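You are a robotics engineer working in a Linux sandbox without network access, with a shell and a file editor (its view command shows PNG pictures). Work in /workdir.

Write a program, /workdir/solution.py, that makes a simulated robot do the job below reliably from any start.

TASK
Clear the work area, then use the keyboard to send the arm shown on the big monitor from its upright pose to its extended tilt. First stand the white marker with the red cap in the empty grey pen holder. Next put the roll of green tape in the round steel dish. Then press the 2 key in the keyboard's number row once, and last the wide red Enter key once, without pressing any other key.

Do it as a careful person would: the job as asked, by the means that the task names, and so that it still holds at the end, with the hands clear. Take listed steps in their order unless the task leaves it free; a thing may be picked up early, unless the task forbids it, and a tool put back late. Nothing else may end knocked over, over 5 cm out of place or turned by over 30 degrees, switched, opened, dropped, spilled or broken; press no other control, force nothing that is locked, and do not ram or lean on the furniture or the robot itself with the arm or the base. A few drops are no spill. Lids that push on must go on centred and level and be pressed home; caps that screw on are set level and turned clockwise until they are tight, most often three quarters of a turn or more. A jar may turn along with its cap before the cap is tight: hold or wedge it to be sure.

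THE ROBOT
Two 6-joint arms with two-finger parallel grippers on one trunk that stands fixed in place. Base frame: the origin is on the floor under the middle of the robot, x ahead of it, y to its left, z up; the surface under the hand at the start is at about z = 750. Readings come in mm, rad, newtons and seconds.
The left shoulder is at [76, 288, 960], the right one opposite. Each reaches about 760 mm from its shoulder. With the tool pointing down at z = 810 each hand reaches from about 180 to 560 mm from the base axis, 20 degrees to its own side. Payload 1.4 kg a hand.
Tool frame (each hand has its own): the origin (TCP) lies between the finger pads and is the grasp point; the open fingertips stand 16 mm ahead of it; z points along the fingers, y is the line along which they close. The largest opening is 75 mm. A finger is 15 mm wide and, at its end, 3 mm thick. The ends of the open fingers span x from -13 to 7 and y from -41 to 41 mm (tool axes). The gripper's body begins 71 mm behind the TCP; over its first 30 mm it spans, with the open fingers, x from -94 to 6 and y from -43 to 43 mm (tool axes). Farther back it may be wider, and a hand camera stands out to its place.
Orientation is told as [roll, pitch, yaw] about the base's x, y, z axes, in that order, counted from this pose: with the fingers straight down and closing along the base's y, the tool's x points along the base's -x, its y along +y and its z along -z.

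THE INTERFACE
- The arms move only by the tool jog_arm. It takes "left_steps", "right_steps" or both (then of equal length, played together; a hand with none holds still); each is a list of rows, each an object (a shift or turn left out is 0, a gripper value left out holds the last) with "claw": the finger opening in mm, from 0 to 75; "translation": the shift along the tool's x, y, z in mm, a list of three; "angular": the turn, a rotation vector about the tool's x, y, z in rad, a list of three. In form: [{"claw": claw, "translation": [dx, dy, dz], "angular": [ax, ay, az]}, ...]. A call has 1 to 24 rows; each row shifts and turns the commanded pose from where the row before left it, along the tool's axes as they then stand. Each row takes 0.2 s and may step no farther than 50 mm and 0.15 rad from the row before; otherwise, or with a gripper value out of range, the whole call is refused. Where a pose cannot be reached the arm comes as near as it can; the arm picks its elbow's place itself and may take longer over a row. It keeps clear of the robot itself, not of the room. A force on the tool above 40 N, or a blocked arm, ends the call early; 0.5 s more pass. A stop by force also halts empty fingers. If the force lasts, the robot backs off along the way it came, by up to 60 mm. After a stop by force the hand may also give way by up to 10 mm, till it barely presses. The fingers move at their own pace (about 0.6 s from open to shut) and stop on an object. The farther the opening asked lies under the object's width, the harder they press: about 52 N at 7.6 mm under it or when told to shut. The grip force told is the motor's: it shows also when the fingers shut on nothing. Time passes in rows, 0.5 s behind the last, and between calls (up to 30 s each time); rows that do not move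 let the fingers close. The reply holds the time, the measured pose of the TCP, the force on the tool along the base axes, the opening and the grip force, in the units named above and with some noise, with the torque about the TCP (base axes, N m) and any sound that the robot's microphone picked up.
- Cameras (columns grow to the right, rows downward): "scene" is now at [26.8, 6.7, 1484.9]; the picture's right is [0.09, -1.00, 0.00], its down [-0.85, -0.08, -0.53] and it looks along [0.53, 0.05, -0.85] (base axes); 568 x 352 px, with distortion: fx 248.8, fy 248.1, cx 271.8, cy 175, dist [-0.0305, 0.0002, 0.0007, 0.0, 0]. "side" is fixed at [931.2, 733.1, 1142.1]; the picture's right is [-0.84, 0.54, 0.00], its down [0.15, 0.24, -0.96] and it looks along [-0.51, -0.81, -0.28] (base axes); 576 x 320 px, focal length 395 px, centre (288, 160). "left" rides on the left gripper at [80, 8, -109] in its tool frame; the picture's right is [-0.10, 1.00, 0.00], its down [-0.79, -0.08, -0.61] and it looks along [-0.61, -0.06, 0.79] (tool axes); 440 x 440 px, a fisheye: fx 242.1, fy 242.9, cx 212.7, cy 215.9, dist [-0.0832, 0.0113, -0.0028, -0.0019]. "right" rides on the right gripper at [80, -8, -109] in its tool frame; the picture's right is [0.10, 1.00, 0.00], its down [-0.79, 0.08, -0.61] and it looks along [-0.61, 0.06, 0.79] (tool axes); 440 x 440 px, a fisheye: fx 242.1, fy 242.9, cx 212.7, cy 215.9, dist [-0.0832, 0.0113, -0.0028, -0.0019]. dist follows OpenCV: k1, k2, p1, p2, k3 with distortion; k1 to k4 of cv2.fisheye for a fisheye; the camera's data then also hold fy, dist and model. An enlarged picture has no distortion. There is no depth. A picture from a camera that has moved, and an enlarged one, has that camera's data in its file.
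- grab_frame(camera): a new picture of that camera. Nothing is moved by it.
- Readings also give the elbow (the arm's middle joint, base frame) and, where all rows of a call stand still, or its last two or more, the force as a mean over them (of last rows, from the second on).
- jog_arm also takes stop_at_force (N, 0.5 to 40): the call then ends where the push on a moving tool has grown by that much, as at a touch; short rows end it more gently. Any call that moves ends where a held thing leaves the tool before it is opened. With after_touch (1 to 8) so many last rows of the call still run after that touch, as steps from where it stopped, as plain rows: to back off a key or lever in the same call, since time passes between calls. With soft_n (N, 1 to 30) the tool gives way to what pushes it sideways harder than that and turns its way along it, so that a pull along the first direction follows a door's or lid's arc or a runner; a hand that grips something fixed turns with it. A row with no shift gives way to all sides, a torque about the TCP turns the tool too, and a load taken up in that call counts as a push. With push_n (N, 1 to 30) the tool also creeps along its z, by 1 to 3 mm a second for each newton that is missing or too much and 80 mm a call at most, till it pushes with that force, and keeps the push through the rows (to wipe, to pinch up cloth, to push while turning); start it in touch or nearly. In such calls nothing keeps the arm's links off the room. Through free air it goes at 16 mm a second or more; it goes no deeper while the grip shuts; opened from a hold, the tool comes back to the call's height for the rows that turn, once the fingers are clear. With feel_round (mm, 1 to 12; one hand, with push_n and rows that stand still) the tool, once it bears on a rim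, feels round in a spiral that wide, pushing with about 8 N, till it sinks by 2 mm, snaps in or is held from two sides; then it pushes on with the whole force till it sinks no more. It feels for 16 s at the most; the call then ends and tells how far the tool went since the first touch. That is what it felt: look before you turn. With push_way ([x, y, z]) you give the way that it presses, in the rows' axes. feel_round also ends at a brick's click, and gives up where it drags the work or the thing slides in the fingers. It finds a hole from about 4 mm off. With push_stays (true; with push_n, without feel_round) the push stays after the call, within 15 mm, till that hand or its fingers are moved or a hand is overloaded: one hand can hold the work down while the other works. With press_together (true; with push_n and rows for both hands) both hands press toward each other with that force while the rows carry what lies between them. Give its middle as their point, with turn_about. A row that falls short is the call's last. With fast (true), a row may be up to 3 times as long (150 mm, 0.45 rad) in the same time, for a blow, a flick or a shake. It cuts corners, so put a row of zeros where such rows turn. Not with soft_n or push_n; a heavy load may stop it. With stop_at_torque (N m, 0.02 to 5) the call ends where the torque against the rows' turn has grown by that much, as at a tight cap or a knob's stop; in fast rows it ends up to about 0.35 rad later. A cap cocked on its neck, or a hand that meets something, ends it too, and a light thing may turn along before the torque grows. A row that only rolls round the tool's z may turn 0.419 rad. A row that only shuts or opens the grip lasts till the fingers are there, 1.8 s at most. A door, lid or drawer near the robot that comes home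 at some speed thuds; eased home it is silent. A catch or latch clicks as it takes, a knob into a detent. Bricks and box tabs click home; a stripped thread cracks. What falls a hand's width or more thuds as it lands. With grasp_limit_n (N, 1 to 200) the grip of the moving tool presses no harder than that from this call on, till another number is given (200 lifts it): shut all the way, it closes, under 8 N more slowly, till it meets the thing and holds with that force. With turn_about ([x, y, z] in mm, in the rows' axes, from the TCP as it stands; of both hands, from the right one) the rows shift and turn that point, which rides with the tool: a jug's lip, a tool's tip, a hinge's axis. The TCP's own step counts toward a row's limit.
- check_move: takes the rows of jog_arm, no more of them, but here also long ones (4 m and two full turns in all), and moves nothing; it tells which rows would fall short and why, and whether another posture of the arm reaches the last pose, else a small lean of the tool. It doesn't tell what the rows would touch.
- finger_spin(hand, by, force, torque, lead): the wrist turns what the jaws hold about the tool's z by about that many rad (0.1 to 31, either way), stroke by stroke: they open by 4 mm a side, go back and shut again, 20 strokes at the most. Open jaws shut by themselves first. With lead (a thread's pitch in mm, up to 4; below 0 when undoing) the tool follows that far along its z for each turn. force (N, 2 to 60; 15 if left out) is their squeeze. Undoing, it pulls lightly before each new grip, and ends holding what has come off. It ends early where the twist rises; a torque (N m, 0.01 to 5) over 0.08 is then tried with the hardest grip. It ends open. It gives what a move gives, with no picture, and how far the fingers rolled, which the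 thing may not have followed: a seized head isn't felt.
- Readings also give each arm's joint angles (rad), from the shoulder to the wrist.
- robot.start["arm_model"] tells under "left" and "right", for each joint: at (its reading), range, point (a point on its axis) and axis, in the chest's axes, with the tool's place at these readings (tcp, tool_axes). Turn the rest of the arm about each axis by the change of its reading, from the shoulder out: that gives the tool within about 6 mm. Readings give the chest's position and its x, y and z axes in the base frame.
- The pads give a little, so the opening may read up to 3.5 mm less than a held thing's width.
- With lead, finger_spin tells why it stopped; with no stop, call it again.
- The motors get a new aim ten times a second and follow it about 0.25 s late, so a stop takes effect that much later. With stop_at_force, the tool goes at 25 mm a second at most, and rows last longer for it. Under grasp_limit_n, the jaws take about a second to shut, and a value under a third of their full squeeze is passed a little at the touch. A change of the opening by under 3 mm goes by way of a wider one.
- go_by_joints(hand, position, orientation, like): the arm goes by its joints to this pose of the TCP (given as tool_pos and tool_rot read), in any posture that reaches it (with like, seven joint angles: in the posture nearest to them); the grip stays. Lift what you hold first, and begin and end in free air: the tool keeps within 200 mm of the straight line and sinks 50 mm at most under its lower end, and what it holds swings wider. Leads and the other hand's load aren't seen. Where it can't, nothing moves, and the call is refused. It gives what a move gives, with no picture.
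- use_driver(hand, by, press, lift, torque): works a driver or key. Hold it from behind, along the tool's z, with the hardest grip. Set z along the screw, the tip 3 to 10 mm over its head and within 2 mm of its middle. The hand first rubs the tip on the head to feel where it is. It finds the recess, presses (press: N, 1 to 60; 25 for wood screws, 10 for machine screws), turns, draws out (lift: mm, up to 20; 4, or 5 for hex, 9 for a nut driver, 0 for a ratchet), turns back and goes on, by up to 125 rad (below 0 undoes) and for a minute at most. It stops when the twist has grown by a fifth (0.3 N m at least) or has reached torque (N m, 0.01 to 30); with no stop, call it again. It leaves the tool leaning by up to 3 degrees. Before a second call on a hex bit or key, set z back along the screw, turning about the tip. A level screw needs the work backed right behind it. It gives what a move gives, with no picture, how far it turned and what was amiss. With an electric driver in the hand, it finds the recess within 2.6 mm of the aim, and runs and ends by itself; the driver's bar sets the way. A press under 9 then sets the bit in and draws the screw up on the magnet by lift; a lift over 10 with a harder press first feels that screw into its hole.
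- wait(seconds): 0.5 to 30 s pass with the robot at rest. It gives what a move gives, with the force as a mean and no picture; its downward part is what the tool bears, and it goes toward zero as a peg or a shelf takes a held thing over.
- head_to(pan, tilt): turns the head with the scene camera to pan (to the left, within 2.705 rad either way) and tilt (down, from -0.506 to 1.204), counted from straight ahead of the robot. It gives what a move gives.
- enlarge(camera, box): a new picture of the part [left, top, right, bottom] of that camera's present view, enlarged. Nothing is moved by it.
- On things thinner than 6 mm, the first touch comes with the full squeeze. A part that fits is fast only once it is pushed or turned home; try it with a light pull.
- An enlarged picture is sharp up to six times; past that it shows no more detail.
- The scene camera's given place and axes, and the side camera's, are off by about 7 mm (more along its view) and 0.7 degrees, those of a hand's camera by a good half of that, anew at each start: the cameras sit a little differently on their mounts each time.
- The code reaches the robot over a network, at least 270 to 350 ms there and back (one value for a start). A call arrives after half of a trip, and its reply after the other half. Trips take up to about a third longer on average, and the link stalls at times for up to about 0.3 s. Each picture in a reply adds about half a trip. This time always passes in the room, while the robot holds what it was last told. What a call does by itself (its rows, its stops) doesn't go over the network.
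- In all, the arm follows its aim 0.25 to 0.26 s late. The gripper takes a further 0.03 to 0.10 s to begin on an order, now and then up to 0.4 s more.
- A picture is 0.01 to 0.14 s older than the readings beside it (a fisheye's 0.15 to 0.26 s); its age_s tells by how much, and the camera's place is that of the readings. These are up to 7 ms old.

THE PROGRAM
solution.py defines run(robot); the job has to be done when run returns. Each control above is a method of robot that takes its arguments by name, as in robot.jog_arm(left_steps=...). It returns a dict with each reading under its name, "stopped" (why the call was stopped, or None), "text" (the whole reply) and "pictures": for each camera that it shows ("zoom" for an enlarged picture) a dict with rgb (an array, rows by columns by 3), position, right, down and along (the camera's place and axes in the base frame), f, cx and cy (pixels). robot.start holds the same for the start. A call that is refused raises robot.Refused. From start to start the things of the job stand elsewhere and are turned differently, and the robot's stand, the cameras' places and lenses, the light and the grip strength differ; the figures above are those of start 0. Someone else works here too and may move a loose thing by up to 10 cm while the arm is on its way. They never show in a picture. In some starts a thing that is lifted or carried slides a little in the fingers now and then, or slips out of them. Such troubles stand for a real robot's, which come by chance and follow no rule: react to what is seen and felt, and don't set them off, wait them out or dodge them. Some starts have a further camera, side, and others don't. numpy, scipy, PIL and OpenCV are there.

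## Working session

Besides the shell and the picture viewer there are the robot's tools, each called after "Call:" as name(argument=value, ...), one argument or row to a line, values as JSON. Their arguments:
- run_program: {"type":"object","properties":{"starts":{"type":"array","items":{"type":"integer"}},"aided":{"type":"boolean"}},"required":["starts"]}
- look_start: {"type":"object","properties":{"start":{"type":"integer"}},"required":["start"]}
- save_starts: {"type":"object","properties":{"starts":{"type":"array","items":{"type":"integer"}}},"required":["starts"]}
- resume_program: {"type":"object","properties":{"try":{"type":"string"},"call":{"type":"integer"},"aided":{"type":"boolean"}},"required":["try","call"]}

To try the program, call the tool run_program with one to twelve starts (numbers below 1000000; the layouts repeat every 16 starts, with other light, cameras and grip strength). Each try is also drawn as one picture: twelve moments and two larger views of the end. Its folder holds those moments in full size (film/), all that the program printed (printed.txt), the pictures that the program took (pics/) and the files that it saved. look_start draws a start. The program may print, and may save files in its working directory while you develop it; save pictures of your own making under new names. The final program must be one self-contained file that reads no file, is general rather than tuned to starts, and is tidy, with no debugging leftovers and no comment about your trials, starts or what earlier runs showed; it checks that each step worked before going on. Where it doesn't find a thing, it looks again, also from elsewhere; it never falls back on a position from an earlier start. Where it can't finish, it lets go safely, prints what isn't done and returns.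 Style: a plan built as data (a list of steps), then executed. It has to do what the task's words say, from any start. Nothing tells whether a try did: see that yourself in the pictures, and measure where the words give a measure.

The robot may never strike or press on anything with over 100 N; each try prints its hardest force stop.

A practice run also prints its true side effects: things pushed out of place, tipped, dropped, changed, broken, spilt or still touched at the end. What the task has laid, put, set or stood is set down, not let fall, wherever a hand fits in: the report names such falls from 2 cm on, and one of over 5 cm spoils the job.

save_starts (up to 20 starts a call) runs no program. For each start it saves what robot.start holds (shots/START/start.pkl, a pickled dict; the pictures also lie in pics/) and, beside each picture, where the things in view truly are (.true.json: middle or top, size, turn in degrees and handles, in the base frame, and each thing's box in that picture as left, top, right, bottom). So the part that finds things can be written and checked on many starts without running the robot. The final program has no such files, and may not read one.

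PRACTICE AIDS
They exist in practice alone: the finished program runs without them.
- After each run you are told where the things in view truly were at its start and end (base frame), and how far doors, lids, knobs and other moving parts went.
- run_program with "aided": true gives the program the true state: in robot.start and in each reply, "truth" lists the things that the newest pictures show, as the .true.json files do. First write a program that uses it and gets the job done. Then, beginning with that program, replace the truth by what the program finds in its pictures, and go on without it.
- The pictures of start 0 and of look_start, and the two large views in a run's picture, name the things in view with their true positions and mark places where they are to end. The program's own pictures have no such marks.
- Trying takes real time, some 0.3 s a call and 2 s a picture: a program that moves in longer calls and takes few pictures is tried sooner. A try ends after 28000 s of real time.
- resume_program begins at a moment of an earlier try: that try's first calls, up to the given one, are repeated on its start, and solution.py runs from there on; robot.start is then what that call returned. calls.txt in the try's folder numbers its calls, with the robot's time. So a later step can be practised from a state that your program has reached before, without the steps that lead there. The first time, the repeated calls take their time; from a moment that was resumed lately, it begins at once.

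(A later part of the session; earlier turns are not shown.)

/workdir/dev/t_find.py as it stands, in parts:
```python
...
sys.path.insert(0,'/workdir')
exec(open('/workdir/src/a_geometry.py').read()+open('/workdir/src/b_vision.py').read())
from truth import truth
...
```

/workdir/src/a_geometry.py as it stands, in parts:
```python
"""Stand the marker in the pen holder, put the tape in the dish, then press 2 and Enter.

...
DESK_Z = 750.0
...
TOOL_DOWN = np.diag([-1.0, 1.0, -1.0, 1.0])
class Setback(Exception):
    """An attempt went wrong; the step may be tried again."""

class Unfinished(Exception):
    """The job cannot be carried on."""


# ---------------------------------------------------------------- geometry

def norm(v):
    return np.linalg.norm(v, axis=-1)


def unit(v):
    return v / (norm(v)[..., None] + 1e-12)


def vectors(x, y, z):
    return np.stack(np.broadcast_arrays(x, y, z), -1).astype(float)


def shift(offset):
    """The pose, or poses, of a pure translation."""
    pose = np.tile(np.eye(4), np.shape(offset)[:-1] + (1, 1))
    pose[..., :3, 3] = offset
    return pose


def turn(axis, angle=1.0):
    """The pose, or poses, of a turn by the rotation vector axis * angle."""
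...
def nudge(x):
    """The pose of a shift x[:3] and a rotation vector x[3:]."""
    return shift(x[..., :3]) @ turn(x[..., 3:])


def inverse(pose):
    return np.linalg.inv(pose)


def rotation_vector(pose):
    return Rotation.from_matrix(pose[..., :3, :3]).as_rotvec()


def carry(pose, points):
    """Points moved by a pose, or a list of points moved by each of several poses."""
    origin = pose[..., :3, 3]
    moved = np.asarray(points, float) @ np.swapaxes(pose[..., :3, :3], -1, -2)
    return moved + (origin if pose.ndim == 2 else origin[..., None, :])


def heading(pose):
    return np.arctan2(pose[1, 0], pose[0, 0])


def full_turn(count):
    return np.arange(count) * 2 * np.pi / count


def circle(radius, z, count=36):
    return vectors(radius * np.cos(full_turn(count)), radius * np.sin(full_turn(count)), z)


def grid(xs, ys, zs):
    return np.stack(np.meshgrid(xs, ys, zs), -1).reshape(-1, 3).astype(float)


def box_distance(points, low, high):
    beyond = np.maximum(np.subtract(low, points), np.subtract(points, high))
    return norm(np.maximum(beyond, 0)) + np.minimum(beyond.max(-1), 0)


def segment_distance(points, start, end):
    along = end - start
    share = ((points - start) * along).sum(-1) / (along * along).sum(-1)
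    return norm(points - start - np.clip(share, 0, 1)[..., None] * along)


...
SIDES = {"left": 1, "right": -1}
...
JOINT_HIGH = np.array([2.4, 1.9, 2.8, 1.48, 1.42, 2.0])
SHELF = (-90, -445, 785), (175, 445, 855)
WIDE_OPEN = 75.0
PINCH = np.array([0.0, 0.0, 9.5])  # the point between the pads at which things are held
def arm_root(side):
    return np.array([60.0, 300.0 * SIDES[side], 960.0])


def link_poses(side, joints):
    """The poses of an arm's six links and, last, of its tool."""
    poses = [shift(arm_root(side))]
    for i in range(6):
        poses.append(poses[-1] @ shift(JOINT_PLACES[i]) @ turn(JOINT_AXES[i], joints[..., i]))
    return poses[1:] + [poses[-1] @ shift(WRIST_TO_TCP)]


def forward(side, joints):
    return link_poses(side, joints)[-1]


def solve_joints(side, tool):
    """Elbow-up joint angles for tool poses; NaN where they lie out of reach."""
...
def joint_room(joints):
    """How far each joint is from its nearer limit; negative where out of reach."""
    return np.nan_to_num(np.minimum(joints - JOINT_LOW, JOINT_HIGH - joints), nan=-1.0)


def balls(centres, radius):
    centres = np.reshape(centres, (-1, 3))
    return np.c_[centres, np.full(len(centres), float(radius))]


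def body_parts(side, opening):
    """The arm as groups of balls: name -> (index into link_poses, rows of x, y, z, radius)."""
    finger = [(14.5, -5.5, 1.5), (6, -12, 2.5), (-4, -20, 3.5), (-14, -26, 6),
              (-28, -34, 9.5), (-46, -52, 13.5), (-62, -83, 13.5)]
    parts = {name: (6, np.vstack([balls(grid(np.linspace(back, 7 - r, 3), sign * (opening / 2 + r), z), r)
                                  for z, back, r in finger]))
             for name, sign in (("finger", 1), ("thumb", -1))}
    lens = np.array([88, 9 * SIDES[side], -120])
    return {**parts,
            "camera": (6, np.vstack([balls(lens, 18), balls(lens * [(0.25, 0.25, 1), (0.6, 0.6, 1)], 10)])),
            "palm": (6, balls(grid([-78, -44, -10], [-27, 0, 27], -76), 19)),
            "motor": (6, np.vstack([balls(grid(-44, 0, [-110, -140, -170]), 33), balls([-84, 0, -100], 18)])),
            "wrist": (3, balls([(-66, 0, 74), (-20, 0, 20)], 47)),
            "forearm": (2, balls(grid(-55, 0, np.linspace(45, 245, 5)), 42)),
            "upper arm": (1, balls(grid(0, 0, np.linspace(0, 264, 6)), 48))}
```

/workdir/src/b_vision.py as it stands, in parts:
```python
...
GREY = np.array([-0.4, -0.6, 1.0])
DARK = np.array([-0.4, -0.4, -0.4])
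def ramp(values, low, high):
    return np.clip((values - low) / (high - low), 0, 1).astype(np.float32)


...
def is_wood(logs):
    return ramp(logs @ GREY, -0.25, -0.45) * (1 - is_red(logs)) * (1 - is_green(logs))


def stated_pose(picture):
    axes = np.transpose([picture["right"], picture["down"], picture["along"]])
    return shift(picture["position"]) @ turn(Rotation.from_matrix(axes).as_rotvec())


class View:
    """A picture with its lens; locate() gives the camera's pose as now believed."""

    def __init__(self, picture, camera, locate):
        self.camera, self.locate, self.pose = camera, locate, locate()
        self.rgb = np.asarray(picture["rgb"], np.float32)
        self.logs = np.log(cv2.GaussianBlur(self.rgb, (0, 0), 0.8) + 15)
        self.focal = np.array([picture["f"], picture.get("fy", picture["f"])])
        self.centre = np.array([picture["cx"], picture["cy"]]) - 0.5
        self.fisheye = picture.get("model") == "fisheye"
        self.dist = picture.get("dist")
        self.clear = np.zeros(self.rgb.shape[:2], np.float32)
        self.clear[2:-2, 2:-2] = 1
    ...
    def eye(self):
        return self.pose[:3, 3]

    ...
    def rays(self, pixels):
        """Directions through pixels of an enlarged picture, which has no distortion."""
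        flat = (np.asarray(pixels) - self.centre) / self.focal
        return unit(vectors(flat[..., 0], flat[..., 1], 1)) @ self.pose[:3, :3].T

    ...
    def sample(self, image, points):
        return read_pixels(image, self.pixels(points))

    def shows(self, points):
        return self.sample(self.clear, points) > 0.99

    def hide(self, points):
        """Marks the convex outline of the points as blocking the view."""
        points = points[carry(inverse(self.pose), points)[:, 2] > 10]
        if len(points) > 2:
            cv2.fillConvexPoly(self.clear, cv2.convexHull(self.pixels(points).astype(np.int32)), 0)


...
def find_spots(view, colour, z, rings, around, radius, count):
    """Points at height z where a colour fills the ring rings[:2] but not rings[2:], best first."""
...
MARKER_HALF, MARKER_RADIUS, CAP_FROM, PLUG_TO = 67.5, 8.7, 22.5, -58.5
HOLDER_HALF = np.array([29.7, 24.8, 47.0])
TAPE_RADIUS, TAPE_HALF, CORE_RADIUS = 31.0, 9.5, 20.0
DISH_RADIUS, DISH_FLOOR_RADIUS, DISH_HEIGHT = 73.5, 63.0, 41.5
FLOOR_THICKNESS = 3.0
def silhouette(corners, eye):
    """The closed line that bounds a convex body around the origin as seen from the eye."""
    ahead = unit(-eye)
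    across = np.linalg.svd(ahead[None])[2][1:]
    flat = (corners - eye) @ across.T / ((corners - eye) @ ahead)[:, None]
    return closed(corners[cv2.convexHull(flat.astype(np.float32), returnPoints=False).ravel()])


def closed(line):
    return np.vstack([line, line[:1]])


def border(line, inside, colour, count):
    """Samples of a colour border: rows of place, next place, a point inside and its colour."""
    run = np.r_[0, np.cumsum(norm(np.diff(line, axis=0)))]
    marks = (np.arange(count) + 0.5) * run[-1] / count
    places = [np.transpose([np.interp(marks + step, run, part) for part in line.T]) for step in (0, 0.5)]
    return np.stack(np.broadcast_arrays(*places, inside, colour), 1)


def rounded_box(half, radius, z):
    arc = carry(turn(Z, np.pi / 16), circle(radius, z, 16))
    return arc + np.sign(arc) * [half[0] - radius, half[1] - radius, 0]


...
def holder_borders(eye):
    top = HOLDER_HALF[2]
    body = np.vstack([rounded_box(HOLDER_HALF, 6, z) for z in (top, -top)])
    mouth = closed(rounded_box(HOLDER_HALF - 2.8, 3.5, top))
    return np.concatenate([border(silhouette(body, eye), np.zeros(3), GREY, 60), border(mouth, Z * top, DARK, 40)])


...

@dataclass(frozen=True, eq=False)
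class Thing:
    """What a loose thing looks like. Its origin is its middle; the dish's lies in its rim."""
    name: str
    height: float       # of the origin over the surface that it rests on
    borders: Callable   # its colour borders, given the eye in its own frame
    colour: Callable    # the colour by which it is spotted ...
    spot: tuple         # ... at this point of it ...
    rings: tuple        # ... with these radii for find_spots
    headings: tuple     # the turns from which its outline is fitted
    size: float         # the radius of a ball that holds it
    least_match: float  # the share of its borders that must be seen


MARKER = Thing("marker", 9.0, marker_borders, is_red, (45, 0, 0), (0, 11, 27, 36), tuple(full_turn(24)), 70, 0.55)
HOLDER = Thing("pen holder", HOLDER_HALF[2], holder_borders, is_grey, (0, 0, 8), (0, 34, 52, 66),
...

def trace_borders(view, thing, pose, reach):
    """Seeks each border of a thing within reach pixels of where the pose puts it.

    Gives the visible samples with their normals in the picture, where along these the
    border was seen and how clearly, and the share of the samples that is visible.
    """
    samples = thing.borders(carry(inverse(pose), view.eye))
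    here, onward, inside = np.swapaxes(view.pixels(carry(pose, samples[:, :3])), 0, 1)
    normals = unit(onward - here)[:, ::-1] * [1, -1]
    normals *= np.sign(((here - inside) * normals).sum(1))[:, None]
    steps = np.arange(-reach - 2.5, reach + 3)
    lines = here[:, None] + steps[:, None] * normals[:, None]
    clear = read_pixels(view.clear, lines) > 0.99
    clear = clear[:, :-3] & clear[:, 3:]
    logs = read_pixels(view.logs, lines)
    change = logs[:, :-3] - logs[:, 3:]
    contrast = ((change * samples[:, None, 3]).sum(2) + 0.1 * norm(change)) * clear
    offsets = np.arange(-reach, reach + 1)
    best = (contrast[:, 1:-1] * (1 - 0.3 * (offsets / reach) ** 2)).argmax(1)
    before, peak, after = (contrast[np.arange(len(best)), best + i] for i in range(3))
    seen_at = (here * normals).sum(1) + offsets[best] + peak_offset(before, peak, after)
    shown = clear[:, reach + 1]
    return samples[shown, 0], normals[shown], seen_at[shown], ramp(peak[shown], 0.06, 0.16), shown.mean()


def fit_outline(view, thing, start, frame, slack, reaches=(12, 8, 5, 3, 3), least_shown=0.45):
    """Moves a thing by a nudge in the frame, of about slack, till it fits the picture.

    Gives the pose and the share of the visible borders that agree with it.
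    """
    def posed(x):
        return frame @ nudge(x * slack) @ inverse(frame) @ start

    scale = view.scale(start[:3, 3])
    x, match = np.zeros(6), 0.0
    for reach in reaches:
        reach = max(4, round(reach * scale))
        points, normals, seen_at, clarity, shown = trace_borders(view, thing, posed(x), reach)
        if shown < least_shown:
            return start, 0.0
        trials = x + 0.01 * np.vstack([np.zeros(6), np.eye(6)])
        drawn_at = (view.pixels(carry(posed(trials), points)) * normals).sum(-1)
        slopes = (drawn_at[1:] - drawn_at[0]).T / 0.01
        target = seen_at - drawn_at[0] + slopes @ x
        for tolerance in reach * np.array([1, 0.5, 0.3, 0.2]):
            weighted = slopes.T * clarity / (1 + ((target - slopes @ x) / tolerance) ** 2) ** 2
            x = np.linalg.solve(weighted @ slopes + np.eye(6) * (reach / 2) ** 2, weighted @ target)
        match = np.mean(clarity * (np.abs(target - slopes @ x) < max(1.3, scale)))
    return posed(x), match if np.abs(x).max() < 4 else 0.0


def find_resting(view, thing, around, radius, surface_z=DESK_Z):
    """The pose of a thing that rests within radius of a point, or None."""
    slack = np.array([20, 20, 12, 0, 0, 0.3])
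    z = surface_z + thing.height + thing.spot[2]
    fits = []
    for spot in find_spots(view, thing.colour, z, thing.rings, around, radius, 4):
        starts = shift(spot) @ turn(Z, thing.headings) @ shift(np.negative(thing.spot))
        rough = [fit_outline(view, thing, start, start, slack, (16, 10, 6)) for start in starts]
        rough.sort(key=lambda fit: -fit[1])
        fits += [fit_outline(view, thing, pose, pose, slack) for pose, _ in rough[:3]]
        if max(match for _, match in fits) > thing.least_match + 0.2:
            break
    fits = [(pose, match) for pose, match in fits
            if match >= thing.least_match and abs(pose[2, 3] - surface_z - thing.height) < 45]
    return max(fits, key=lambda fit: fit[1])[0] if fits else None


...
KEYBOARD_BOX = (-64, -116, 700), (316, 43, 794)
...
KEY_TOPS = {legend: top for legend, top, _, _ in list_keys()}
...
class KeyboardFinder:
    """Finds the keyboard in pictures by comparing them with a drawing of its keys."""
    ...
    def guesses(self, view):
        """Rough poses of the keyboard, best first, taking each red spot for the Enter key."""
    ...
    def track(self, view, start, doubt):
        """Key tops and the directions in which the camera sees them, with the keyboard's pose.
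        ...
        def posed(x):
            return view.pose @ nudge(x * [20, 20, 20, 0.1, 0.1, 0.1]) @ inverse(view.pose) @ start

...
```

```bash
cd /workdir && python - <<'E'
import re
p='src/a_geometry.py';s=open(p).read()
s=s.replace('SHELF = (-90, -445, 785), (175, 445, 855)','SHELF = (-85, -435, 795), (168, 435, 862)\nNECK = np.array([[-40.0, 0.0, 0.0], [-40.0, 0.0, 1500.0]])')
s=s.replace('''class Unfinished(Exception):
    """The job cannot be carried on."""


''','')
s=s.replace('''def segment_distance(''','''def ring_distance(points, radii, heights):
    return box_distance(np.stack([norm(points[..., :2]), points[..., 2]], -1), *zip(radii, heights))


def segment_distance(''')
s=s.replace('''def body_parts(''','''def ball_surfaces(rows):
    directions = unit(grid([-1, 0, 1], [-1, 0, 1], [-1, 0, 1]))
    return (rows[:, None, :3] + rows[:, None, 3:] * directions).reshape(-1, 3)


def pointing(place, facing, tilt=0.0, point=PINCH):
    """Tool poses with a point at a place, the fingers tilted from straight down toward a heading."""
    return shift(place) @ turn(Z, facing) @ turn(-Y, tilt) @ TOOL_DOWN @ shift(-point)


def body_parts(''')
open(p,'w').write(s)

p='src/b_vision.py';s=open(p).read()
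s=s.replace('''    """A picture with its lens; locate() gives the camera's pose as now believed."""

    def __init__(self, picture, camera, locate):
        self.camera, self.locate, self.pose = camera, locate, locate()''','''    """A picture with its lens; locate(state) gives the camera's pose in a state of the filter."""

    def __init__(self, picture, camera, locate, state):
        self.camera, self.locate, self.pose = camera, locate, locate(state)''')
s=s.replace('''    body = np.vstack([rounded_box(HOLDER_HALF, 6, z) for z in (top, -top)])
    mouth = closed(rounded_box(HOLDER_HALF - 2.8, 3.5, top))
    return np.concatenate([border(silhouette(body, eye), np.zeros(3), GREY, 60), border(mouth, Z * top, DARK, 40)])''','''    body = np.vstack([rounded_box(HOLDER_HALF, 6, z) for z in (top, -top)])
    outline = border(silhouette(body, eye), np.zeros(3), GREY, 80)
    mouth = border(closed(rounded_box(HOLDER_HALF - HOLDER_WALL, 3.5, top)), Z * top, DARK, 40)
    return np.concatenate([outline[outline[:, 0, 2] > -30], mouth])  # its foot mirrors the desk''')
s=s.replace('HOLDER_HALF = np.array([29.7, 24.8, 47.0])','HOLDER_HALF, HOLDER_WALL = np.array([29.7, 24.8, 47.0]), 2.8')
s=s.replace('''@dataclass(frozen=True, eq=False)
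class Thing:''','''def finger_borders(eye, opening):
    """The outlines of the two fingertips, in the tool's frame."""
    tip = np.vstack([grid([7, -7], [0, 3], 16), grid([7, -22], [0, 7], -6)])
    outlines = []
    for sign in (1, -1):
        middle = Y * sign * (opening / 2 + 2)
        line = silhouette((tip - 2 * Y) * [1, sign, 1], eye - middle) + middle
        outline = border(line, middle, DARK + GREY, 90)
        outlines.append(outline[outline[:, 0, 2] > -4])
    return np.concatenate(outlines)


def marker_distance(points):
    end = X * (MARKER_HALF - MARKER_RADIUS)
    return segment_distance(points, -end, end) - MARKER_RADIUS


def holder_distance(points):
    return box_distance(points, -HOLDER_HALF, HOLDER_HALF)


def tape_distance(points):
    return ring_distance(points, (CORE_RADIUS, TAPE_RADIUS), (-TAPE_HALF, TAPE_HALF))


def dish_distance(points):
    profile = np.stack([norm(points[..., :2]), points[..., 2]], -1)
    return segment_distance(profile, np.array([DISH_FLOOR_RADIUS + 2, -DISH_HEIGHT]), np.array([DISH_RADIUS - 2, -2])) - 2.5


@dataclass(frozen=True, eq=False)
class Thing:''')
s=s.replace('''    borders: Callable   # its colour''','''    distance: Callable  # from points in its own frame to its surface
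    borders: Callable   # its colour''')
i=s.index('MARKER = Thing(');j=s.index('def trace_borders')
s=s[:i]+'''MARKER = Thing("marker", 9.0, marker_distance, marker_borders, is_red, (45, 0, 0), (0, 11, 27, 36),
               tuple(full_turn(24)), 70, 0.55)
HOLDER = Thing("pen holder", HOLDER_HALF[2], holder_distance, holder_borders, is_grey, (0, 0, 8), (0, 34, 52, 66),
               tuple(full_turn(6) / 2), 62, 0.6)
TAPE = Thing("tape", TAPE_HALF, tape_distance, tape_borders, is_green, (0, 0, 4), (19, 32, 40, 48), (0,), 35, 0.6)
DISH = Thing("dish", DISH_HEIGHT, dish_distance, dish_borders, is_grey, (0, 0, 0), (58, 72, 76, 84), (0,), 78, 0.5)
THINGS = MARKER, HOLDER, TAPE, DISH


'''+s[j:]
s=s.replace('def trace_borders(view, thing, pose, reach):','def trace_borders(view, borders, pose, reach):').replace('samples = thing.borders(carry','samples = borders(carry')
s=s.replace('def fit_outline(view, thing, start','def fit_outline(view, borders, start').replace('trace_borders(view, thing, posed(x)','trace_borders(view, borders, posed(x)')
s=s.replace('fit_outline(view, thing, start, start, slack, (16','fit_outline(view, thing.borders, start, start, slack, (16').replace('fit_outline(view, thing, pose, pose','fit_outline(view, thing.borders, pose, pose')
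s=s.replace('def find_resting(view, thing, around, radius, surface_z=DESK_Z):','def find_resting(view, thing, around, radius, surface_z):')
s+='''

# ---------------------------------------------------------------- the monitor

def warmth(view):
    return view.logs[..., 0] - view.logs[..., 2]


def screen_guesses(view):
    """The pixels in the middle of the bluest areas, best first."""
    score = cv2.GaussianBlur(ramp(warmth(view), -0.3, -0.9), (0, 0), 0.1 * view.focal[0])
    for _ in range(3):
        pixel = cv2.minMaxLoc(score)[3]
        cv2.circle(score, pixel, int(0.25 * view.focal[0]), 0, -1)
        yield np.array(pixel, float)


def yellow_shapes(view):
    """The rings and the bars that are yellow on a blue ground, as (area, middle), largest first."""
    yellow, blue = (warmth(view) > 0.3).astype(np.uint8), warmth(view) < -0.3
    rings, bars = [], []
    for outline in cv2.findContours(yellow, cv2.RETR_LIST, cv2.CHAIN_APPROX_NONE)[0]:
        area = -cv2.contourArea(outline, oriented=True)
        if area < (0.012 * view.focal[0]) ** 2:
            continue
        shape = cv2.drawContours(np.zeros_like(yellow), [outline], 0, 1, -1)
        around = cv2.dilate(shape, None, iterations=5) > cv2.dilate(shape, None, iterations=2)
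        middle, sides, _ = cv2.minAreaRect(outline)
        if blue[around].mean() > 0.45 and area > 0.65 * np.prod(sides):
            (rings if max(sides) < 1.7 * min(sides) else bars).append((area, middle))
    return sorted(rings, reverse=True), sorted(bars, reverse=True)


def read_screen(view, keyboard):
    """The number of the lit button (0 for none) and the shown arm's lean; None if not seen."""
    def on_screen(pixel):
        across, ahead, up = view.rays(pixel) @ keyboard[:3, :3]
        return np.array([across, up]) / ahead

    rings, bars = yellow_shapes(view)
    if len(rings) < 2 or rings[1][0] < 0.6 * rings[0][0]:
        return None
    foot, elbow = sorted((on_screen(middle) for _, middle in rings[:2]), key=lambda place: place[1])
    link = elbow - foot
    buttons = [on_screen(middle) for area, middle in bars if area > 2 * rings[0][0]]
    lit = round(2 + ((foot[1] - buttons[0][1]) / norm(link) + 0.79) / 0.36) if buttons else 0
    return lit, abs(np.arctan2(*link))
'''
open(p,'w').write(s)
E
cat > src/c_world.py <<'E'
# ---------------------------------------------------------------- what is known

class Belief:
    """A Kalman filter over the errors of arms and cameras and the places of the things."""

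    def __init__(self):
        self.spreads = {("scene", "mount"): [7, 7, 10, 0.013, 0.013, 0.013],
                        ("scene", "play"): [0.5, 0.5, 0.5, 0.002, 0.002, 0.002],
                        "keyboard": [1, 1, 0.01], **{thing: [1, 1, 1] for thing in THINGS}}
        for side in SIDES:
            self.spreads.update({(side, "mount"): [4, 4, 4, 0.007, 0.007, 0.007],
                                 (side, "root"): [8, 8, 8],
                                 (side, "joints"): np.radians([1, 1, 1, 2.5, 2, 2]),
                                 (side, "play"): np.radians([0.15] * 6)})
        ends = np.cumsum([len(spread) for spread in self.spreads.values()])
        self.slots = {name: np.arange(end - len(spread), end) for (name, spread), end in zip(self.spreads.items(), ends)}
        self.estimate = np.zeros(ends[-1]), np.diag(np.concatenate(list(self.spreads.values())) ** 2)
        self.state = self.split(self.estimate[0])

    def split(self, values):
        return {name: values[..., slot] for name, slot in self.slots.items()}

    def renewed(self, estimate, name, value, spread):
        """The estimate with all knowledge about one part replaced."""
        mean, covariance = (part.copy() for part in estimate)
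        slot = self.slots[name]
        covariance[slot, :] = covariance[:, slot] = 0
        mean[slot], covariance[slot, slot] = value, np.square(spread)
        return mean, covariance

    def corrected(self, estimate, misfit):
        """The estimate that also makes misfit(state) small, and how much the two disagreed."""
        prior, covariance = estimate
        scale = np.sqrt(np.diag(covariance))
        weights = np.linalg.inv(covariance / np.outer(scale, scale))
        probes = 1e-4 * np.vstack([np.zeros(len(prior)), np.eye(len(prior))])
        x = np.zeros(len(prior))
        for _ in range(4):
            misfits = misfit(self.split(prior + (x + probes) * scale)).reshape(len(probes), -1)
            slopes = (misfits[1:] - misfits[0]).T / 1e-4
            target = slopes @ x - misfits[0]
            remaining = np.linalg.inv(weights + slopes.T @ slopes)
            x = remaining @ slopes.T @ target
        discord = x @ weights @ x + np.sum((target - slopes @ x) ** 2)
        return (prior + x * scale, remaining * np.outer(scale, scale)), discord

    def observe(self, camera, misfit, changes=()):
        """Takes in a sighting; of the changes (name, value, spread, price) one is assumed if it pays."""
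        before = self.renewed(self.estimate, (camera, "play"), 0, self.spreads[camera, "play"])
        options = [(*self.corrected(before, misfit), 0)]
        options += [(*self.corrected(self.renewed(before, *change), misfit), price) for *change, price in changes]
        self.estimate = min(options, key=lambda option: option[1] + option[2])[0]
        self.state = self.split(self.estimate[0])


class World:
    """The robot's newest readings, and where things are believed to be."""

    def __init__(self, robot):
        self.robot, self.readings = robot, dict(robot.start)
        self.belief = Belief()
        self.headings = {}  # of the things that are known to rest somewhere
        self.keyboard_known = self.holder_filled = False
        self.random = np.random.default_rng(0)

    def call(self, control, **arguments):
        try:
            reply = getattr(self.robot, control)(**arguments)
        except self.robot.Refused as refusal:
            raise Setback(f"{control} was refused: {refusal}") from refusal
        self.readings.update(reply)
        return reply

    def place(self, thing):
        return self.belief.state[thing]

    def pose(self, thing):
        return shift(self.place(thing)) @ turn(Z, self.headings[thing])

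    def keyboard(self, state=None):
        values = (state or self.belief.state)["keyboard"]
        return shift(values * [1, 1, 0]) @ turn(Z, values[..., 2])

    def note_thing(self, view, thing, pose):
        seen = carry(inverse(view.pose), pose[:3, 3])
        ray = np.outer(unit(seen), unit(seen))
        weights = (np.eye(3) - ray) / 0.8 + ray / (0.012 * norm(seen))

        def misfit(state):
            return ((inverse(view.locate(state)) @ shift(state[thing]))[..., :3, 3] - seen) @ weights

        on_desk = np.append(pose[:2, 3], DESK_Z + thing.height)
        raised = (thing, on_desk, [100, 100, 25], 20 if thing is TAPE else 35)
        self.belief.observe(view.camera, misfit, [(thing, on_desk, [100, 100, 0.7], 20 + 99 * (thing is TAPE)), raised])
        self.headings[thing] = heading(view.locate(self.belief.state) @ inverse(view.pose) @ pose)

    def note_keyboard(self, view, tops, rays, pose):
        def misfit(state):
            return np.cross(carry(inverse(view.locate(state)) @ self.keyboard(state), tops), rays) / 0.5

        self.belief.observe(view.camera, misfit, [("keyboard", [*pose[:2, 3], heading(pose)], [100, 100, 0.5], 30)])
        self.keyboard_known = True

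    def note_fingertips(self, view, tips, seen, mount):
        """Takes in that points of the tool appear at the places seen, both in the tool's frame."""
        def misfit(state):
            return (carry(mount @ nudge(state[view.camera, "mount"]), in_camera) - tips) / 0.7

        in_camera = carry(inverse(mount @ nudge(self.belief.state[view.camera, "mount"])), seen)
        self.belief.observe(view.camera, misfit)

    def clearance(self, points, spared=None):
        """How far points are from the desk, the robot's trunk and all known things but one."""
        gaps = [points[..., 2] - DESK_Z, box_distance(points, *SHELF), segment_distance(points, *NECK) - 70]
        if self.keyboard_known:
            gaps.append(box_distance(carry(inverse(self.keyboard()), points), *KEYBOARD_BOX))
        for thing in self.headings:
            local = carry(inverse(self.pose(thing)), points)
            gaps.append(ring_distance(local, (-130, 130), (-200, -thing.height)))  # what it rests on
            if thing is not spared:
                gaps.append(thing.distance(local))
            if thing is HOLDER and self.holder_filled:
                gaps.append(ring_distance(local, (-50, 50), (50, 2 * MARKER_HALF - thing.height)))
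        return np.min(gaps, 0)
E
cat > src/d_arm.py <<'E'
# ---------------------------------------------------------------- moving an arm

FRICTION_LAG = np.array([2.5, 12, 6, 5.5, 6, 5]) / 1000  # how far each joint stops short of its aim
REST_POSES = [((200, 520, 1000), 1.0), ((330, 170, 1040), -0.4)]  # place and heading, for the left arm


def jog_rows(step):
    """Rows, each within the limits, that add up to a change of the tool's pose."""
    whole = np.r_[step[:3, 3], rotation_vector(step)]
    count = int(max(norm(whole[:3]) / 48, norm(whole[3:]) / 0.145)) + 1
    poses = nudge(np.linspace(0, whole, count + 1))
    return [{"translation": part[:3, 3].tolist(), "angular": rotation_vector(part).tolist()}
            for part in inverse(poses[:-1]) @ poses[1:]]


@dataclass
class Load:
    """A thing in a hand."""
    handling: "Handling"
    grip: np.ndarray    # the tool's pose in the thing's frame
    origin: np.ndarray  # the thing's pose before it was lifted


class Arm:
    """One arm. Its joints are as the motors read them; its tool poses are those believed true."""

    def __init__(self, world, side):
        self.world, self.side = world, side
        self.aim, self.aim_exact = self.read_pose(), False
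        self.mount = inverse(self.aim) @ stated_pose(world.readings["pictures"][side])
        self.lag = FRICTION_LAG.copy()
        self.load = None

    def reading(self, name):
        return self.world.readings[f"{self.side}_{name}"]

    def read_pose(self):
        rotation = Rotation.from_euler("xyz", self.reading("tool_rot")).as_rotvec()
        return shift(self.reading("tool_pos")) @ turn(rotation) @ TOOL_DOWN

    @property
    def joints(self):
        return solve_joints(self.side, self.read_pose())

    @property
    def opening(self):
        return self.reading("grip_width")

    @property
    def tool(self):
        return self.links(self.joints)[-1]

    def offsets(self, state):
        return state[self.side, "joints"] + state[self.side, "play"]

    def links(self, joints, state=None):
        state = state or self.world.belief.state
        return [shift(state[self.side, "root"]) @ link for link in link_poses(self.side, joints + self.offsets(state))]

    def solve(self, tools):
        state = self.world.belief.state
        return solve_joints(self.side, shift(-state[self.side, "root"]) @ tools) - self.offsets(state)

    def gaps(self, joints, opening, spared=None, load=None):
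        """The balls of the arm and its load at lists of joints: their middles, radii and free room."""
        links = self.links(joints)
        parts = body_parts(self.side, opening)
        if load:
            shape = load.handling.shape
            parts["load"] = 6, np.c_[carry(inverse(load.grip), shape[:, :3]), shape[:, 3]]
        placed = {name: carry(links[index], rows[:, :3]) for name, (index, rows) in parts.items()}
        other_root = arm_root(self.side) * [1, -1, 1]
        gaps = []
        for name, middles in placed.items():
            gap = np.minimum(self.world.clearance(middles, spared),
                             segment_distance(middles, other_root - 60 * Z, other_root + 260 * Z) - 90)
            if name in ("finger", "thumb", "camera", "load"):
                for link in ("upper arm", "forearm"):
                    gap = np.minimum(gap, segment_distance(middles, placed[link][:, :1], placed[link][:, -1:]) - 50)
            gaps.append(gap)
        radii = np.concatenate([rows[:, 3] for _, rows in parts.values()])
        return np.concatenate(list(placed.values()), 1), radii, np.concatenate(gaps, 1) - radii

    def awkwardness(self, tools, opening, spared=None, sight=None, least_margin=2.0):
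        """What speaks against each tool pose: joint limits, tight room, a blocked line of sight."""
        joints = self.solve(tools)
        room = joint_room(joints)
        costs = np.full(room.shape[:-1], np.inf)
        reached = room.min(-1) > 0
        if reached.any():
            middles, radii, gaps = self.gaps(joints[reached], opening, spared)
            margins = np.maximum(least_margin, np.minimum(0.2 * norm(middles - carry(tools[reached], [PINCH])), 30))
            free = np.minimum((gaps / margins).min(1), 1)
            cost = np.exp(-room[reached] / 0.15).sum(1) + np.where(free > 0.3, 6 * (1 - free) ** 2, np.inf)
            if sight is not None:
                cost += ramp((segment_distance(middles, *sight) - radii).min(1), 25, -15)
            costs[reached] = cost
        return costs

    def path_costs(self, paths):
        """The lengths of paths, and what speaks against them."""
        flat = paths.reshape(-1, 6)
        middles, radii, gaps = self.gaps(flat, self.opening, load=self.load)
        gap = gaps.min(1).reshape(len(paths), -1)
        height = (middles[..., 2] - radii - DESK_Z).min(1).reshape(gap.shape)
        room = joint_room(paths).min(2)
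        tight = ramp(gap, 35, -35) ** 2 * 4 + ramp(height, 65, 0) ** 2
        if self.load:
            places = (self.links(paths)[-1] @ inverse(self.load.grip))[..., :3, 3]
            stray = segment_distance(places, places[0, 0], places[0, -1] + Z)
            over_keys = box_distance(carry(inverse(self.world.keyboard()), places)[..., :2],
                                     *(corner[:2] for corner in KEYBOARD_BOX))
            tight += (np.maximum(stray - 30, 0) / 100) ** 2 + 0.5 * ramp(over_keys, self.load.handling.thing.size, 0)
        length = norm(np.diff(paths, axis=1) * [1, 1, 1, 0.5, 0.5, 0.3]).sum(1)
        blocked = np.maximum(min(12, *gap[0, [0, -1]] - 3) - gap.min(1), 0) + 100 * np.maximum(
            min(0, room[0, 0]) - room.min(1), 0)
        return length * (1 + 8 * tight.mean(1)) + 10 * blocked, blocked > 0

    def route(self, goal):
        """A smooth path of joints to the goal, bent round what is in the way."""
        share = np.linspace(0, 1, 25)[:, None]
        bows = np.hstack([np.sin(np.pi * share), np.sin(2 * np.pi * share) / 2, np.sin(3 * np.pi * share) / 4])
        path = self.joints + share * (goal - self.joints)
        size = min(1.0, norm(goal - self.joints))
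        for round_, spread in enumerate([0.25, 0.15, 0.08, 0.05] + [0.5, 0.3, 0.15, 0.08] * 3):
            bends = self.world.random.normal(0, spread * size, (60, 3, 6))
            bends[0] = 0
            paths = path + bows @ bends
            costs, blocked = self.path_costs(paths)
            path = paths[costs.argmin()]
            if round_ % 4 == 3 and not blocked[costs.argmin()]:
                return path
        raise Setback(f"the {self.side} arm finds no free way")

    def timed(self, path, stride):
        """The path in steps of one row, which begin and end gently."""
        poses = forward(self.side, path)
        steps = inverse(poses[:-1]) @ poses[1:]
        run = np.r_[0, np.cumsum(np.maximum(norm(steps[:, :3, 3]), 290 * norm(rotation_vector(steps))) + 1e-9)]
        count = int(run[-1] / stride) + 3
        pace = np.minimum(np.minimum(np.arange(count) + 1, count - np.arange(count)), 3)
        marks = np.cumsum(pace) / pace.sum() * run[-1]
        return np.transpose([np.interp(marks, run, angles) for angles in path.T])

    def jog(self, rows):
        for first in range(0, len(rows), 24):
            reply = self.world.call("jog_arm", **{f"{self.side}_steps": rows[first:first + 24]})
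            if reply["stopped"]:
                self.aim, self.aim_exact = self.read_pose(), False
                raise Setback(f"the {self.side} arm stopped: {reply['stopped']}")

    def follow(self, path):
        """Leads the joints along a path, aiming ahead by as much as friction holds them back."""
        start = self.joints
        ways = np.tanh(np.diff(path, axis=0, prepend=[start]) / 2e-4)
        aims = path + self.lag * ways
        poses = np.concatenate([[self.aim], forward(self.side, aims)])
        self.aim = poses[-1]
        self.jog([row for step in inverse(poses[:-1]) @ poses[1:] for row in jog_rows(step)])
        slid = (np.abs(ways[-1]) > 0.9) & ((self.joints - start) * ways[-1] > 0.003)
        felt = np.clip((aims[-1] - self.joints) * np.sign(ways[-1]), 0.3 * FRICTION_LAG, 2.2 * FRICTION_LAG)
        self.lag += 0.7 * (felt - self.lag) * slid

    def line(self, tool, stride=12):
        """A timed path on which the tool goes straight to a pose."""
        step = inverse(self.tool) @ tool
        path = self.solve(self.tool @ nudge(np.linspace(0, np.r_[step[:3, 3], rotation_vector(step)], 12)))
        if joint_room(path[1:]).min() < min(-0.04, joint_room(self.joints).min()):
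            raise Setback(f"the {self.side} arm cannot go straight there")
        return self.timed(path, stride)

    def miss(self, tool):
        """Where the pinch is, counted from where the pose would have it."""
        return carry(self.tool, PINCH) - carry(tool, PINCH)

    def slide(self, tool, tolerance=np.inf, stride=12):
        """Goes straight to a pose, and corrects what is left beyond the tolerance."""
        self.follow(self.line(tool, stride))
        for _ in range(3):
            if norm(self.miss(tool)) > tolerance:
                self.follow(self.line(tool))

    def go(self, tool):
        """Goes to a pose through free air."""
        goal = self.solve(tool)
        if joint_room(goal).min() < -0.04:
            raise Setback(f"the {self.side} arm does not reach there")
        if np.abs(goal - self.joints).max() > 0.01:
            self.follow(self.timed(self.route(goal), 38))

    def rise(self):
        """Lifts the hand clear of the desk, and makes sure where the motors aim."""
        height = np.clip(DESK_Z + 200 - self.tool[2, 3], 0, 70)
        inward = unit(arm_root(self.side) - self.tool[:3, 3]) * [1, 1, 0]
        for offset in (Z, Z + 0.3 * inward, Z - 0.3 * inward, 0.5 * Z):
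            raised = shift(offset * height) @ self.tool
            if height > 5 and joint_room(self.solve(raised)).min() > -0.02:
                self.slide(raised, stride=25)
                break
        if not self.aim_exact:
            self.aim = self.read_pose()
            self.world.call("go_by_joints", hand=self.side, position=self.reading("tool_pos"),
                            orientation=self.reading("tool_rot"), like=self.reading("joint angles"))
            self.aim_exact = True

    def rest(self, place=REST_POSES[0]):
        mirror = SIDES[self.side]
        tool = pointing(np.multiply(place[0], [1, mirror, 1]), place[1] * mirror)
        if norm(self.miss(tool)) > 40 or not self.aim_exact:
            self.rise()
            self.go(tool)

    def set_fingers(self, opening):
        if abs(opening - self.opening) > 2:
            self.jog([{"claw": float(opening)}])
E
cat > src/e_eyes.py <<'E'
# ---------------------------------------------------------------- looking

MOVED_AT_MOST = 120.0  # how far around its last place a thing is sought first


class Eyes:
    """Takes pictures and tells the world what they show."""

    def __init__(self, world, arms):
        self.world, self.arms = world, arms
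        self.frames = dict(world.readings["pictures"])  # the newest whole picture of each camera
        self.keyboard_finder = KeyboardFinder()

    def view(self, camera, picture):
        arm = self.arms.get(camera)
        joints = arm and arm.joints

        def locate(state):
            if arm:
                return arm.links(joints, state)[-1] @ arm.mount @ nudge(state[camera, "mount"])
            return stated_pose(picture) @ nudge(state[camera, "mount"] + state[camera, "play"])

        return View(picture, camera, locate, self.world.belief.state)

    def lens(self, camera):
        """The camera as it now stands, for telling where things would appear."""
        return self.view(camera, self.frames[camera])

    def shoot(self, camera, pixels=None):
        """A new picture: all that the camera sees, or enlarged around some pixels."""
        if camera in self.arms:
            self.world.call("wait", seconds=0.5)
        if pixels is not None:
            size = self.frames[camera]["rgb"].shape[1::-1]
            low, high = np.clip([pixels.min(0), pixels.max(0)], 0, size)
            if 20 < min(high - low) and max(high - low) < 0.65 * size[0]:
                reply = self.world.call("enlarge", camera=camera, box=[*low.tolist(), *high.tolist()])
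                return self.view(camera, reply["pictures"]["zoom"])
        self.frames[camera] = self.world.call("grab_frame", camera=camera)["pictures"][camera]
        return self.view(camera, self.frames[camera])

    def turn_head(self, pan, tilt):
        self.world.call("head_to", pan=float(np.clip(pan, -2.6, 2.6)), tilt=float(np.clip(tilt, 0, 1.15)))
        return self.look("scene")

    def look(self, camera, target=None, radius=0.0):
        """A new picture, enlarged around a target if one is given, with the arms marked as hiding."""
        pixels = None
        if target is not None:
            region, lens = ball_surfaces(balls(target, radius)), self.lens(camera)
            if camera == "scene" and not lens.shows(region).all():
                toward = target - lens.eye
                lens = self.turn_head(np.arctan2(toward[1], toward[0]), np.arctan2(-toward[2], norm(toward[:2])))
            pixels = lens.pixels(region)
        view = self.shoot(camera, pixels)
        for side, arm in self.arms.items():
            links = arm.links(arm.joints)
            for name, (index, rows) in body_parts(side, arm.opening).items():
                if (side, name) != (camera, "camera"):
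                    view.hide(carry(links[index], ball_surfaces(rows)))
        return view

    def sweep(self):
        """Yields wide views with the head turned ever elsewhere, then with free arms moved aside."""
        free = [] if any(arm.load for arm in self.arms.values()) else list(self.arms.values())
        for arm in [None] + free:
            if arm:
                arm.rest(REST_POSES[1])
            for pan in (0.9 * SIDES[arm.side],) if arm else (0.0, -0.9, 0.9):
                yield self.turn_head(pan, 0.95)
            if arm:
                arm.rest()

    def spot(self, camera, thing, around=None, radius=MOVED_AT_MOST):
        """Looks for a resting thing near a place, or else its last one; tells whether it was seen."""
        around = self.world.place(thing) if around is None else around
        view = self.look(camera, around, thing.size + radius)
        for arm in self.arms.values():
            if arm.load:
                view.hide(carry(arm.tool @ inverse(arm.load.grip), ball_surfaces(arm.load.handling.shape)))
        pose = find_resting(view, thing, around, radius + norm(np.array(thing.spot)), around[2] - thing.height)
        if pose is not None:
            self.world.note_thing(view, thing, pose)
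        return pose is not None

    def find(self, thing):
        """Finds a thing with the head's camera, wherever it is."""
        if thing in self.world.headings and self.spot("scene", thing):
            return
        z = DESK_Z + thing.height
        for view in self.sweep():
            spots = find_spots(view, thing.colour, z + thing.spot[2], thing.rings, np.zeros(2), 950, 6)
            if any(self.spot("scene", thing, np.append(spot[:2], z), 50) for spot in spots):
                return
        raise Setback(f"the {thing.name} is not to be seen")

    def spot_keyboard(self, camera, pose=None, doubt=20, middle=KEY_TOPS["U"], radius=190):
        pose = self.world.keyboard() if pose is None else pose
        view = self.look(camera, carry(pose, middle), radius)
        sighting = self.keyboard_finder.track(view, pose, doubt)
        if sighting:
            self.world.note_keyboard(view, *sighting)
        return bool(sighting)

    def find_keyboard(self):
        if self.world.keyboard_known and self.spot_keyboard("scene"):
            return
        for view in self.sweep():
            if any(self.spot_keyboard("scene", pose) for pose in self.keyboard_finder.guesses(view)):
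                return
        raise Setback("the keyboard is not to be seen")

    def spot_fingertips(self, arm):
        tips = grid(7, [-arm.opening / 2, arm.opening / 2], 14)
        region = ball_surfaces(balls(carry(arm.tool, tips), 30))
        view = self.shoot(arm.side, self.lens(arm.side).pixels(region))
        seen, match = fit_outline(view, lambda eye: finger_borders(eye, arm.opening), arm.tool, arm.tool,
                                  np.array([5, 5, 5, 0.01, 0.001, 0.01]), (10, 10, 7, 4, 2, 1, 1))
        if match > 0.75:
            self.world.note_fingertips(view, tips, carry(inverse(arm.tool) @ seen, tips), arm.mount)
        return match > 0.75

    def spot_load(self, arm):
        """Measures how a thing sits in the fingers; tells whether it was seen there."""
        thing = arm.load.handling.thing
        view = self.look(arm.side)
        pinch = arm.tool @ shift(PINCH)
        starts = pinch @ turn(Y, [0, -0.15, 0.15, -0.3, 0.3, -0.5, 0.5]) @ shift(-PINCH) @ inverse(arm.load.grip)
        slack = np.array([8, 1, 8, 0.02, 0.1, 0.02])
        pose, match = max((fit_outline(view, thing.borders, start, pinch, slack, least_shown=0.25) for start in starts),
                          key=lambda fit: fit[1])
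        if match > 0.45:
            arm.load.grip = inverse(pose) @ arm.tool
        return match > 0.45

    def viewpoints(self, arm, target, nearest, farthest):
        """Tool poses, well in free air, from which a hand's camera looks down on a target."""
        away = target - arm_root(arm.side)
        swing, tilt, roll, distance = self.world.random.uniform(
            [-1.3, -0.4, -0.5, nearest], [1.3, 0.8, 0.5, farthest], (600, 4)).T
        ahead = arm.mount[:3, 3] + distance[:, None] * unit(Z - 0.25 * X)
        tools = (shift(target) @ turn(Z, np.arctan2(away[1], away[0]) + swing) @ turn(X, roll)
                 @ pointing(np.zeros(3), 0.0, tilt, ahead))
        tools = tools[carry(tools, [PINCH])[:, 0, 2] > DESK_Z + 90]
        costs = arm.awkwardness(tools, arm.opening, least_margin=50)
        if costs.min() > 2:
            raise Setback(f"the {arm.side} hand has no place to look from")
        return tools[costs < costs.min() + 0.5]

    def peer(self, arm, target):
        """Brings a hand's camera to where it sees a target well."""
        tools = self.viewpoints(arm, target, 200, 290)
        arm.go(tools[(norm(arm.solve(tools) - arm.joints) + 3 * tools[:, 2, 2]).argmin()])

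    def calibrate(self, arm):
        """Learns an arm's errors from its fingertips and from the keyboard seen in unlike postures."""
        arm.set_fingers(WIDE_OPEN)
        visited, sightings, fingertips = [], 0, 0
        while sightings < 4 or fingertips < 1:
            if len(visited) == 9:
                raise Setback(f"the {arm.side} hand's camera does not make out the keyboard and its fingers")
            if fingertips < 2:
                fingertips += self.spot_fingertips(arm)
            tools = self.viewpoints(arm, carry(self.world.keyboard(), KEY_TOPS["TK"[len(visited) % 2]]), 190, 330)
            joints = arm.solve(tools)
            novelty = norm(joints[:, None] - visited).min(1) if visited else -norm(joints - np.median(joints, 0))
            arm.go(tools[novelty.argmax()])
            visited.append(arm.joints)
            sightings += self.spot_keyboard(arm.side, doubt=40)

    def read_monitor(self):
        """The lit button and the lean of the arm on the monitor behind the keyboard."""
        keyboard = self.world.keyboard()
        for aside in (0.0, -0.7, 0.7):
            wide = self.turn_head(heading(keyboard) + np.pi / 2 + aside, 0.4)
            for pixel in screen_guesses(wide):
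                half = wide.focal * [0.45, 0.28]
                shown = read_screen(self.shoot("scene", np.array([pixel - half, pixel + half])), keyboard)
                if shown:
                    return shown
        raise Setback("the monitor cannot be read")
E
cat > src/f_job.py <<'E'
# ---------------------------------------------------------------- how the things are handled

HOVER = 50.0            # how high above a grip the hand stops to look
SET_DOWN_GAP = 2.0      # how far above its bed a thing is let go
KEY_CORNER = np.array([7.0, 0.0, 16.0])  # the edge of the shut fingers that presses a key
KEY_HOVER = 8.0


def grip_at(x, facing, tilt, height):
    """A tool pose in a thing's frame, as low as the fingertips may go over the surface under it."""
    reach = KEY_CORNER[0] * abs(np.sin(tilt)) + (KEY_CORNER[2] - PINCH[2]) * np.cos(tilt)
    return pointing([x, 0, max(0, reach + 3 - height)], facing, tilt)


def marker_grips():
    """Grips near either end, with their costs; the end that is held comes to stand uppermost."""
    return [(grip_at(44 * end, facing, np.radians(tilt), MARKER.height), 1.2 * (end < 0))
            for end in (1, -1) for facing in (0, np.pi) for tilt in (-24, -16, -8, 0, 10, 20, 30, 38, 46)]


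def tape_grips():
    return [(grip_at(-4 * (tilt > 40), 0, np.radians(tilt), TAPE.height), (tilt / 50) ** 2)
            for tilt in (0, 10, 20, 27, 33, 38, 43, 48, 52, 55)]


def marker_berths(grip):
    """Poses of the marker standing in the holder, in the holder's frame, with their costs."""
    lean = np.radians([0, -4, 4, -8, 8])[:, None]
    upright = shift(Z * (MARKER_HALF - 45)) @ turn(Y, -np.sign(grip[0, 3]) * np.pi / 2)
    pivot = Z * (45 + FLOOR_THICKNESS + 2 * SET_DOWN_GAP - HOLDER.height)
    return shift(pivot) @ turn(Z, full_turn(72)) @ turn(Y, lean) @ upright, (lean / 0.1) ** 2


def tape_berths(grip):
    """Poses of the tape on the dish's floor, in the dish's frame, with their costs."""
    lean = np.radians([0, 5, 10, 15, 20, -5, -10])[:, None]
    aside = np.array([0, -8, -16, -22, 8, 16])[:, None, None]
    z = FLOOR_THICKNESS + SET_DOWN_GAP - DISH_HEIGHT + TAPE_HALF * np.cos(lean) + TAPE_RADIUS * np.abs(np.sin(lean))
    squared = turn(Z, np.arctan2(grip[0, 1], grip[1, 1]))
    poses = turn(Z, full_turn(72)) @ shift(vectors(aside, 0, z)) @ turn(Y, lean) @ squared
    return poses, (lean / 0.25) ** 2 + (aside / 22) ** 2


@dataclass(frozen=True, eq=False)
class Handling:
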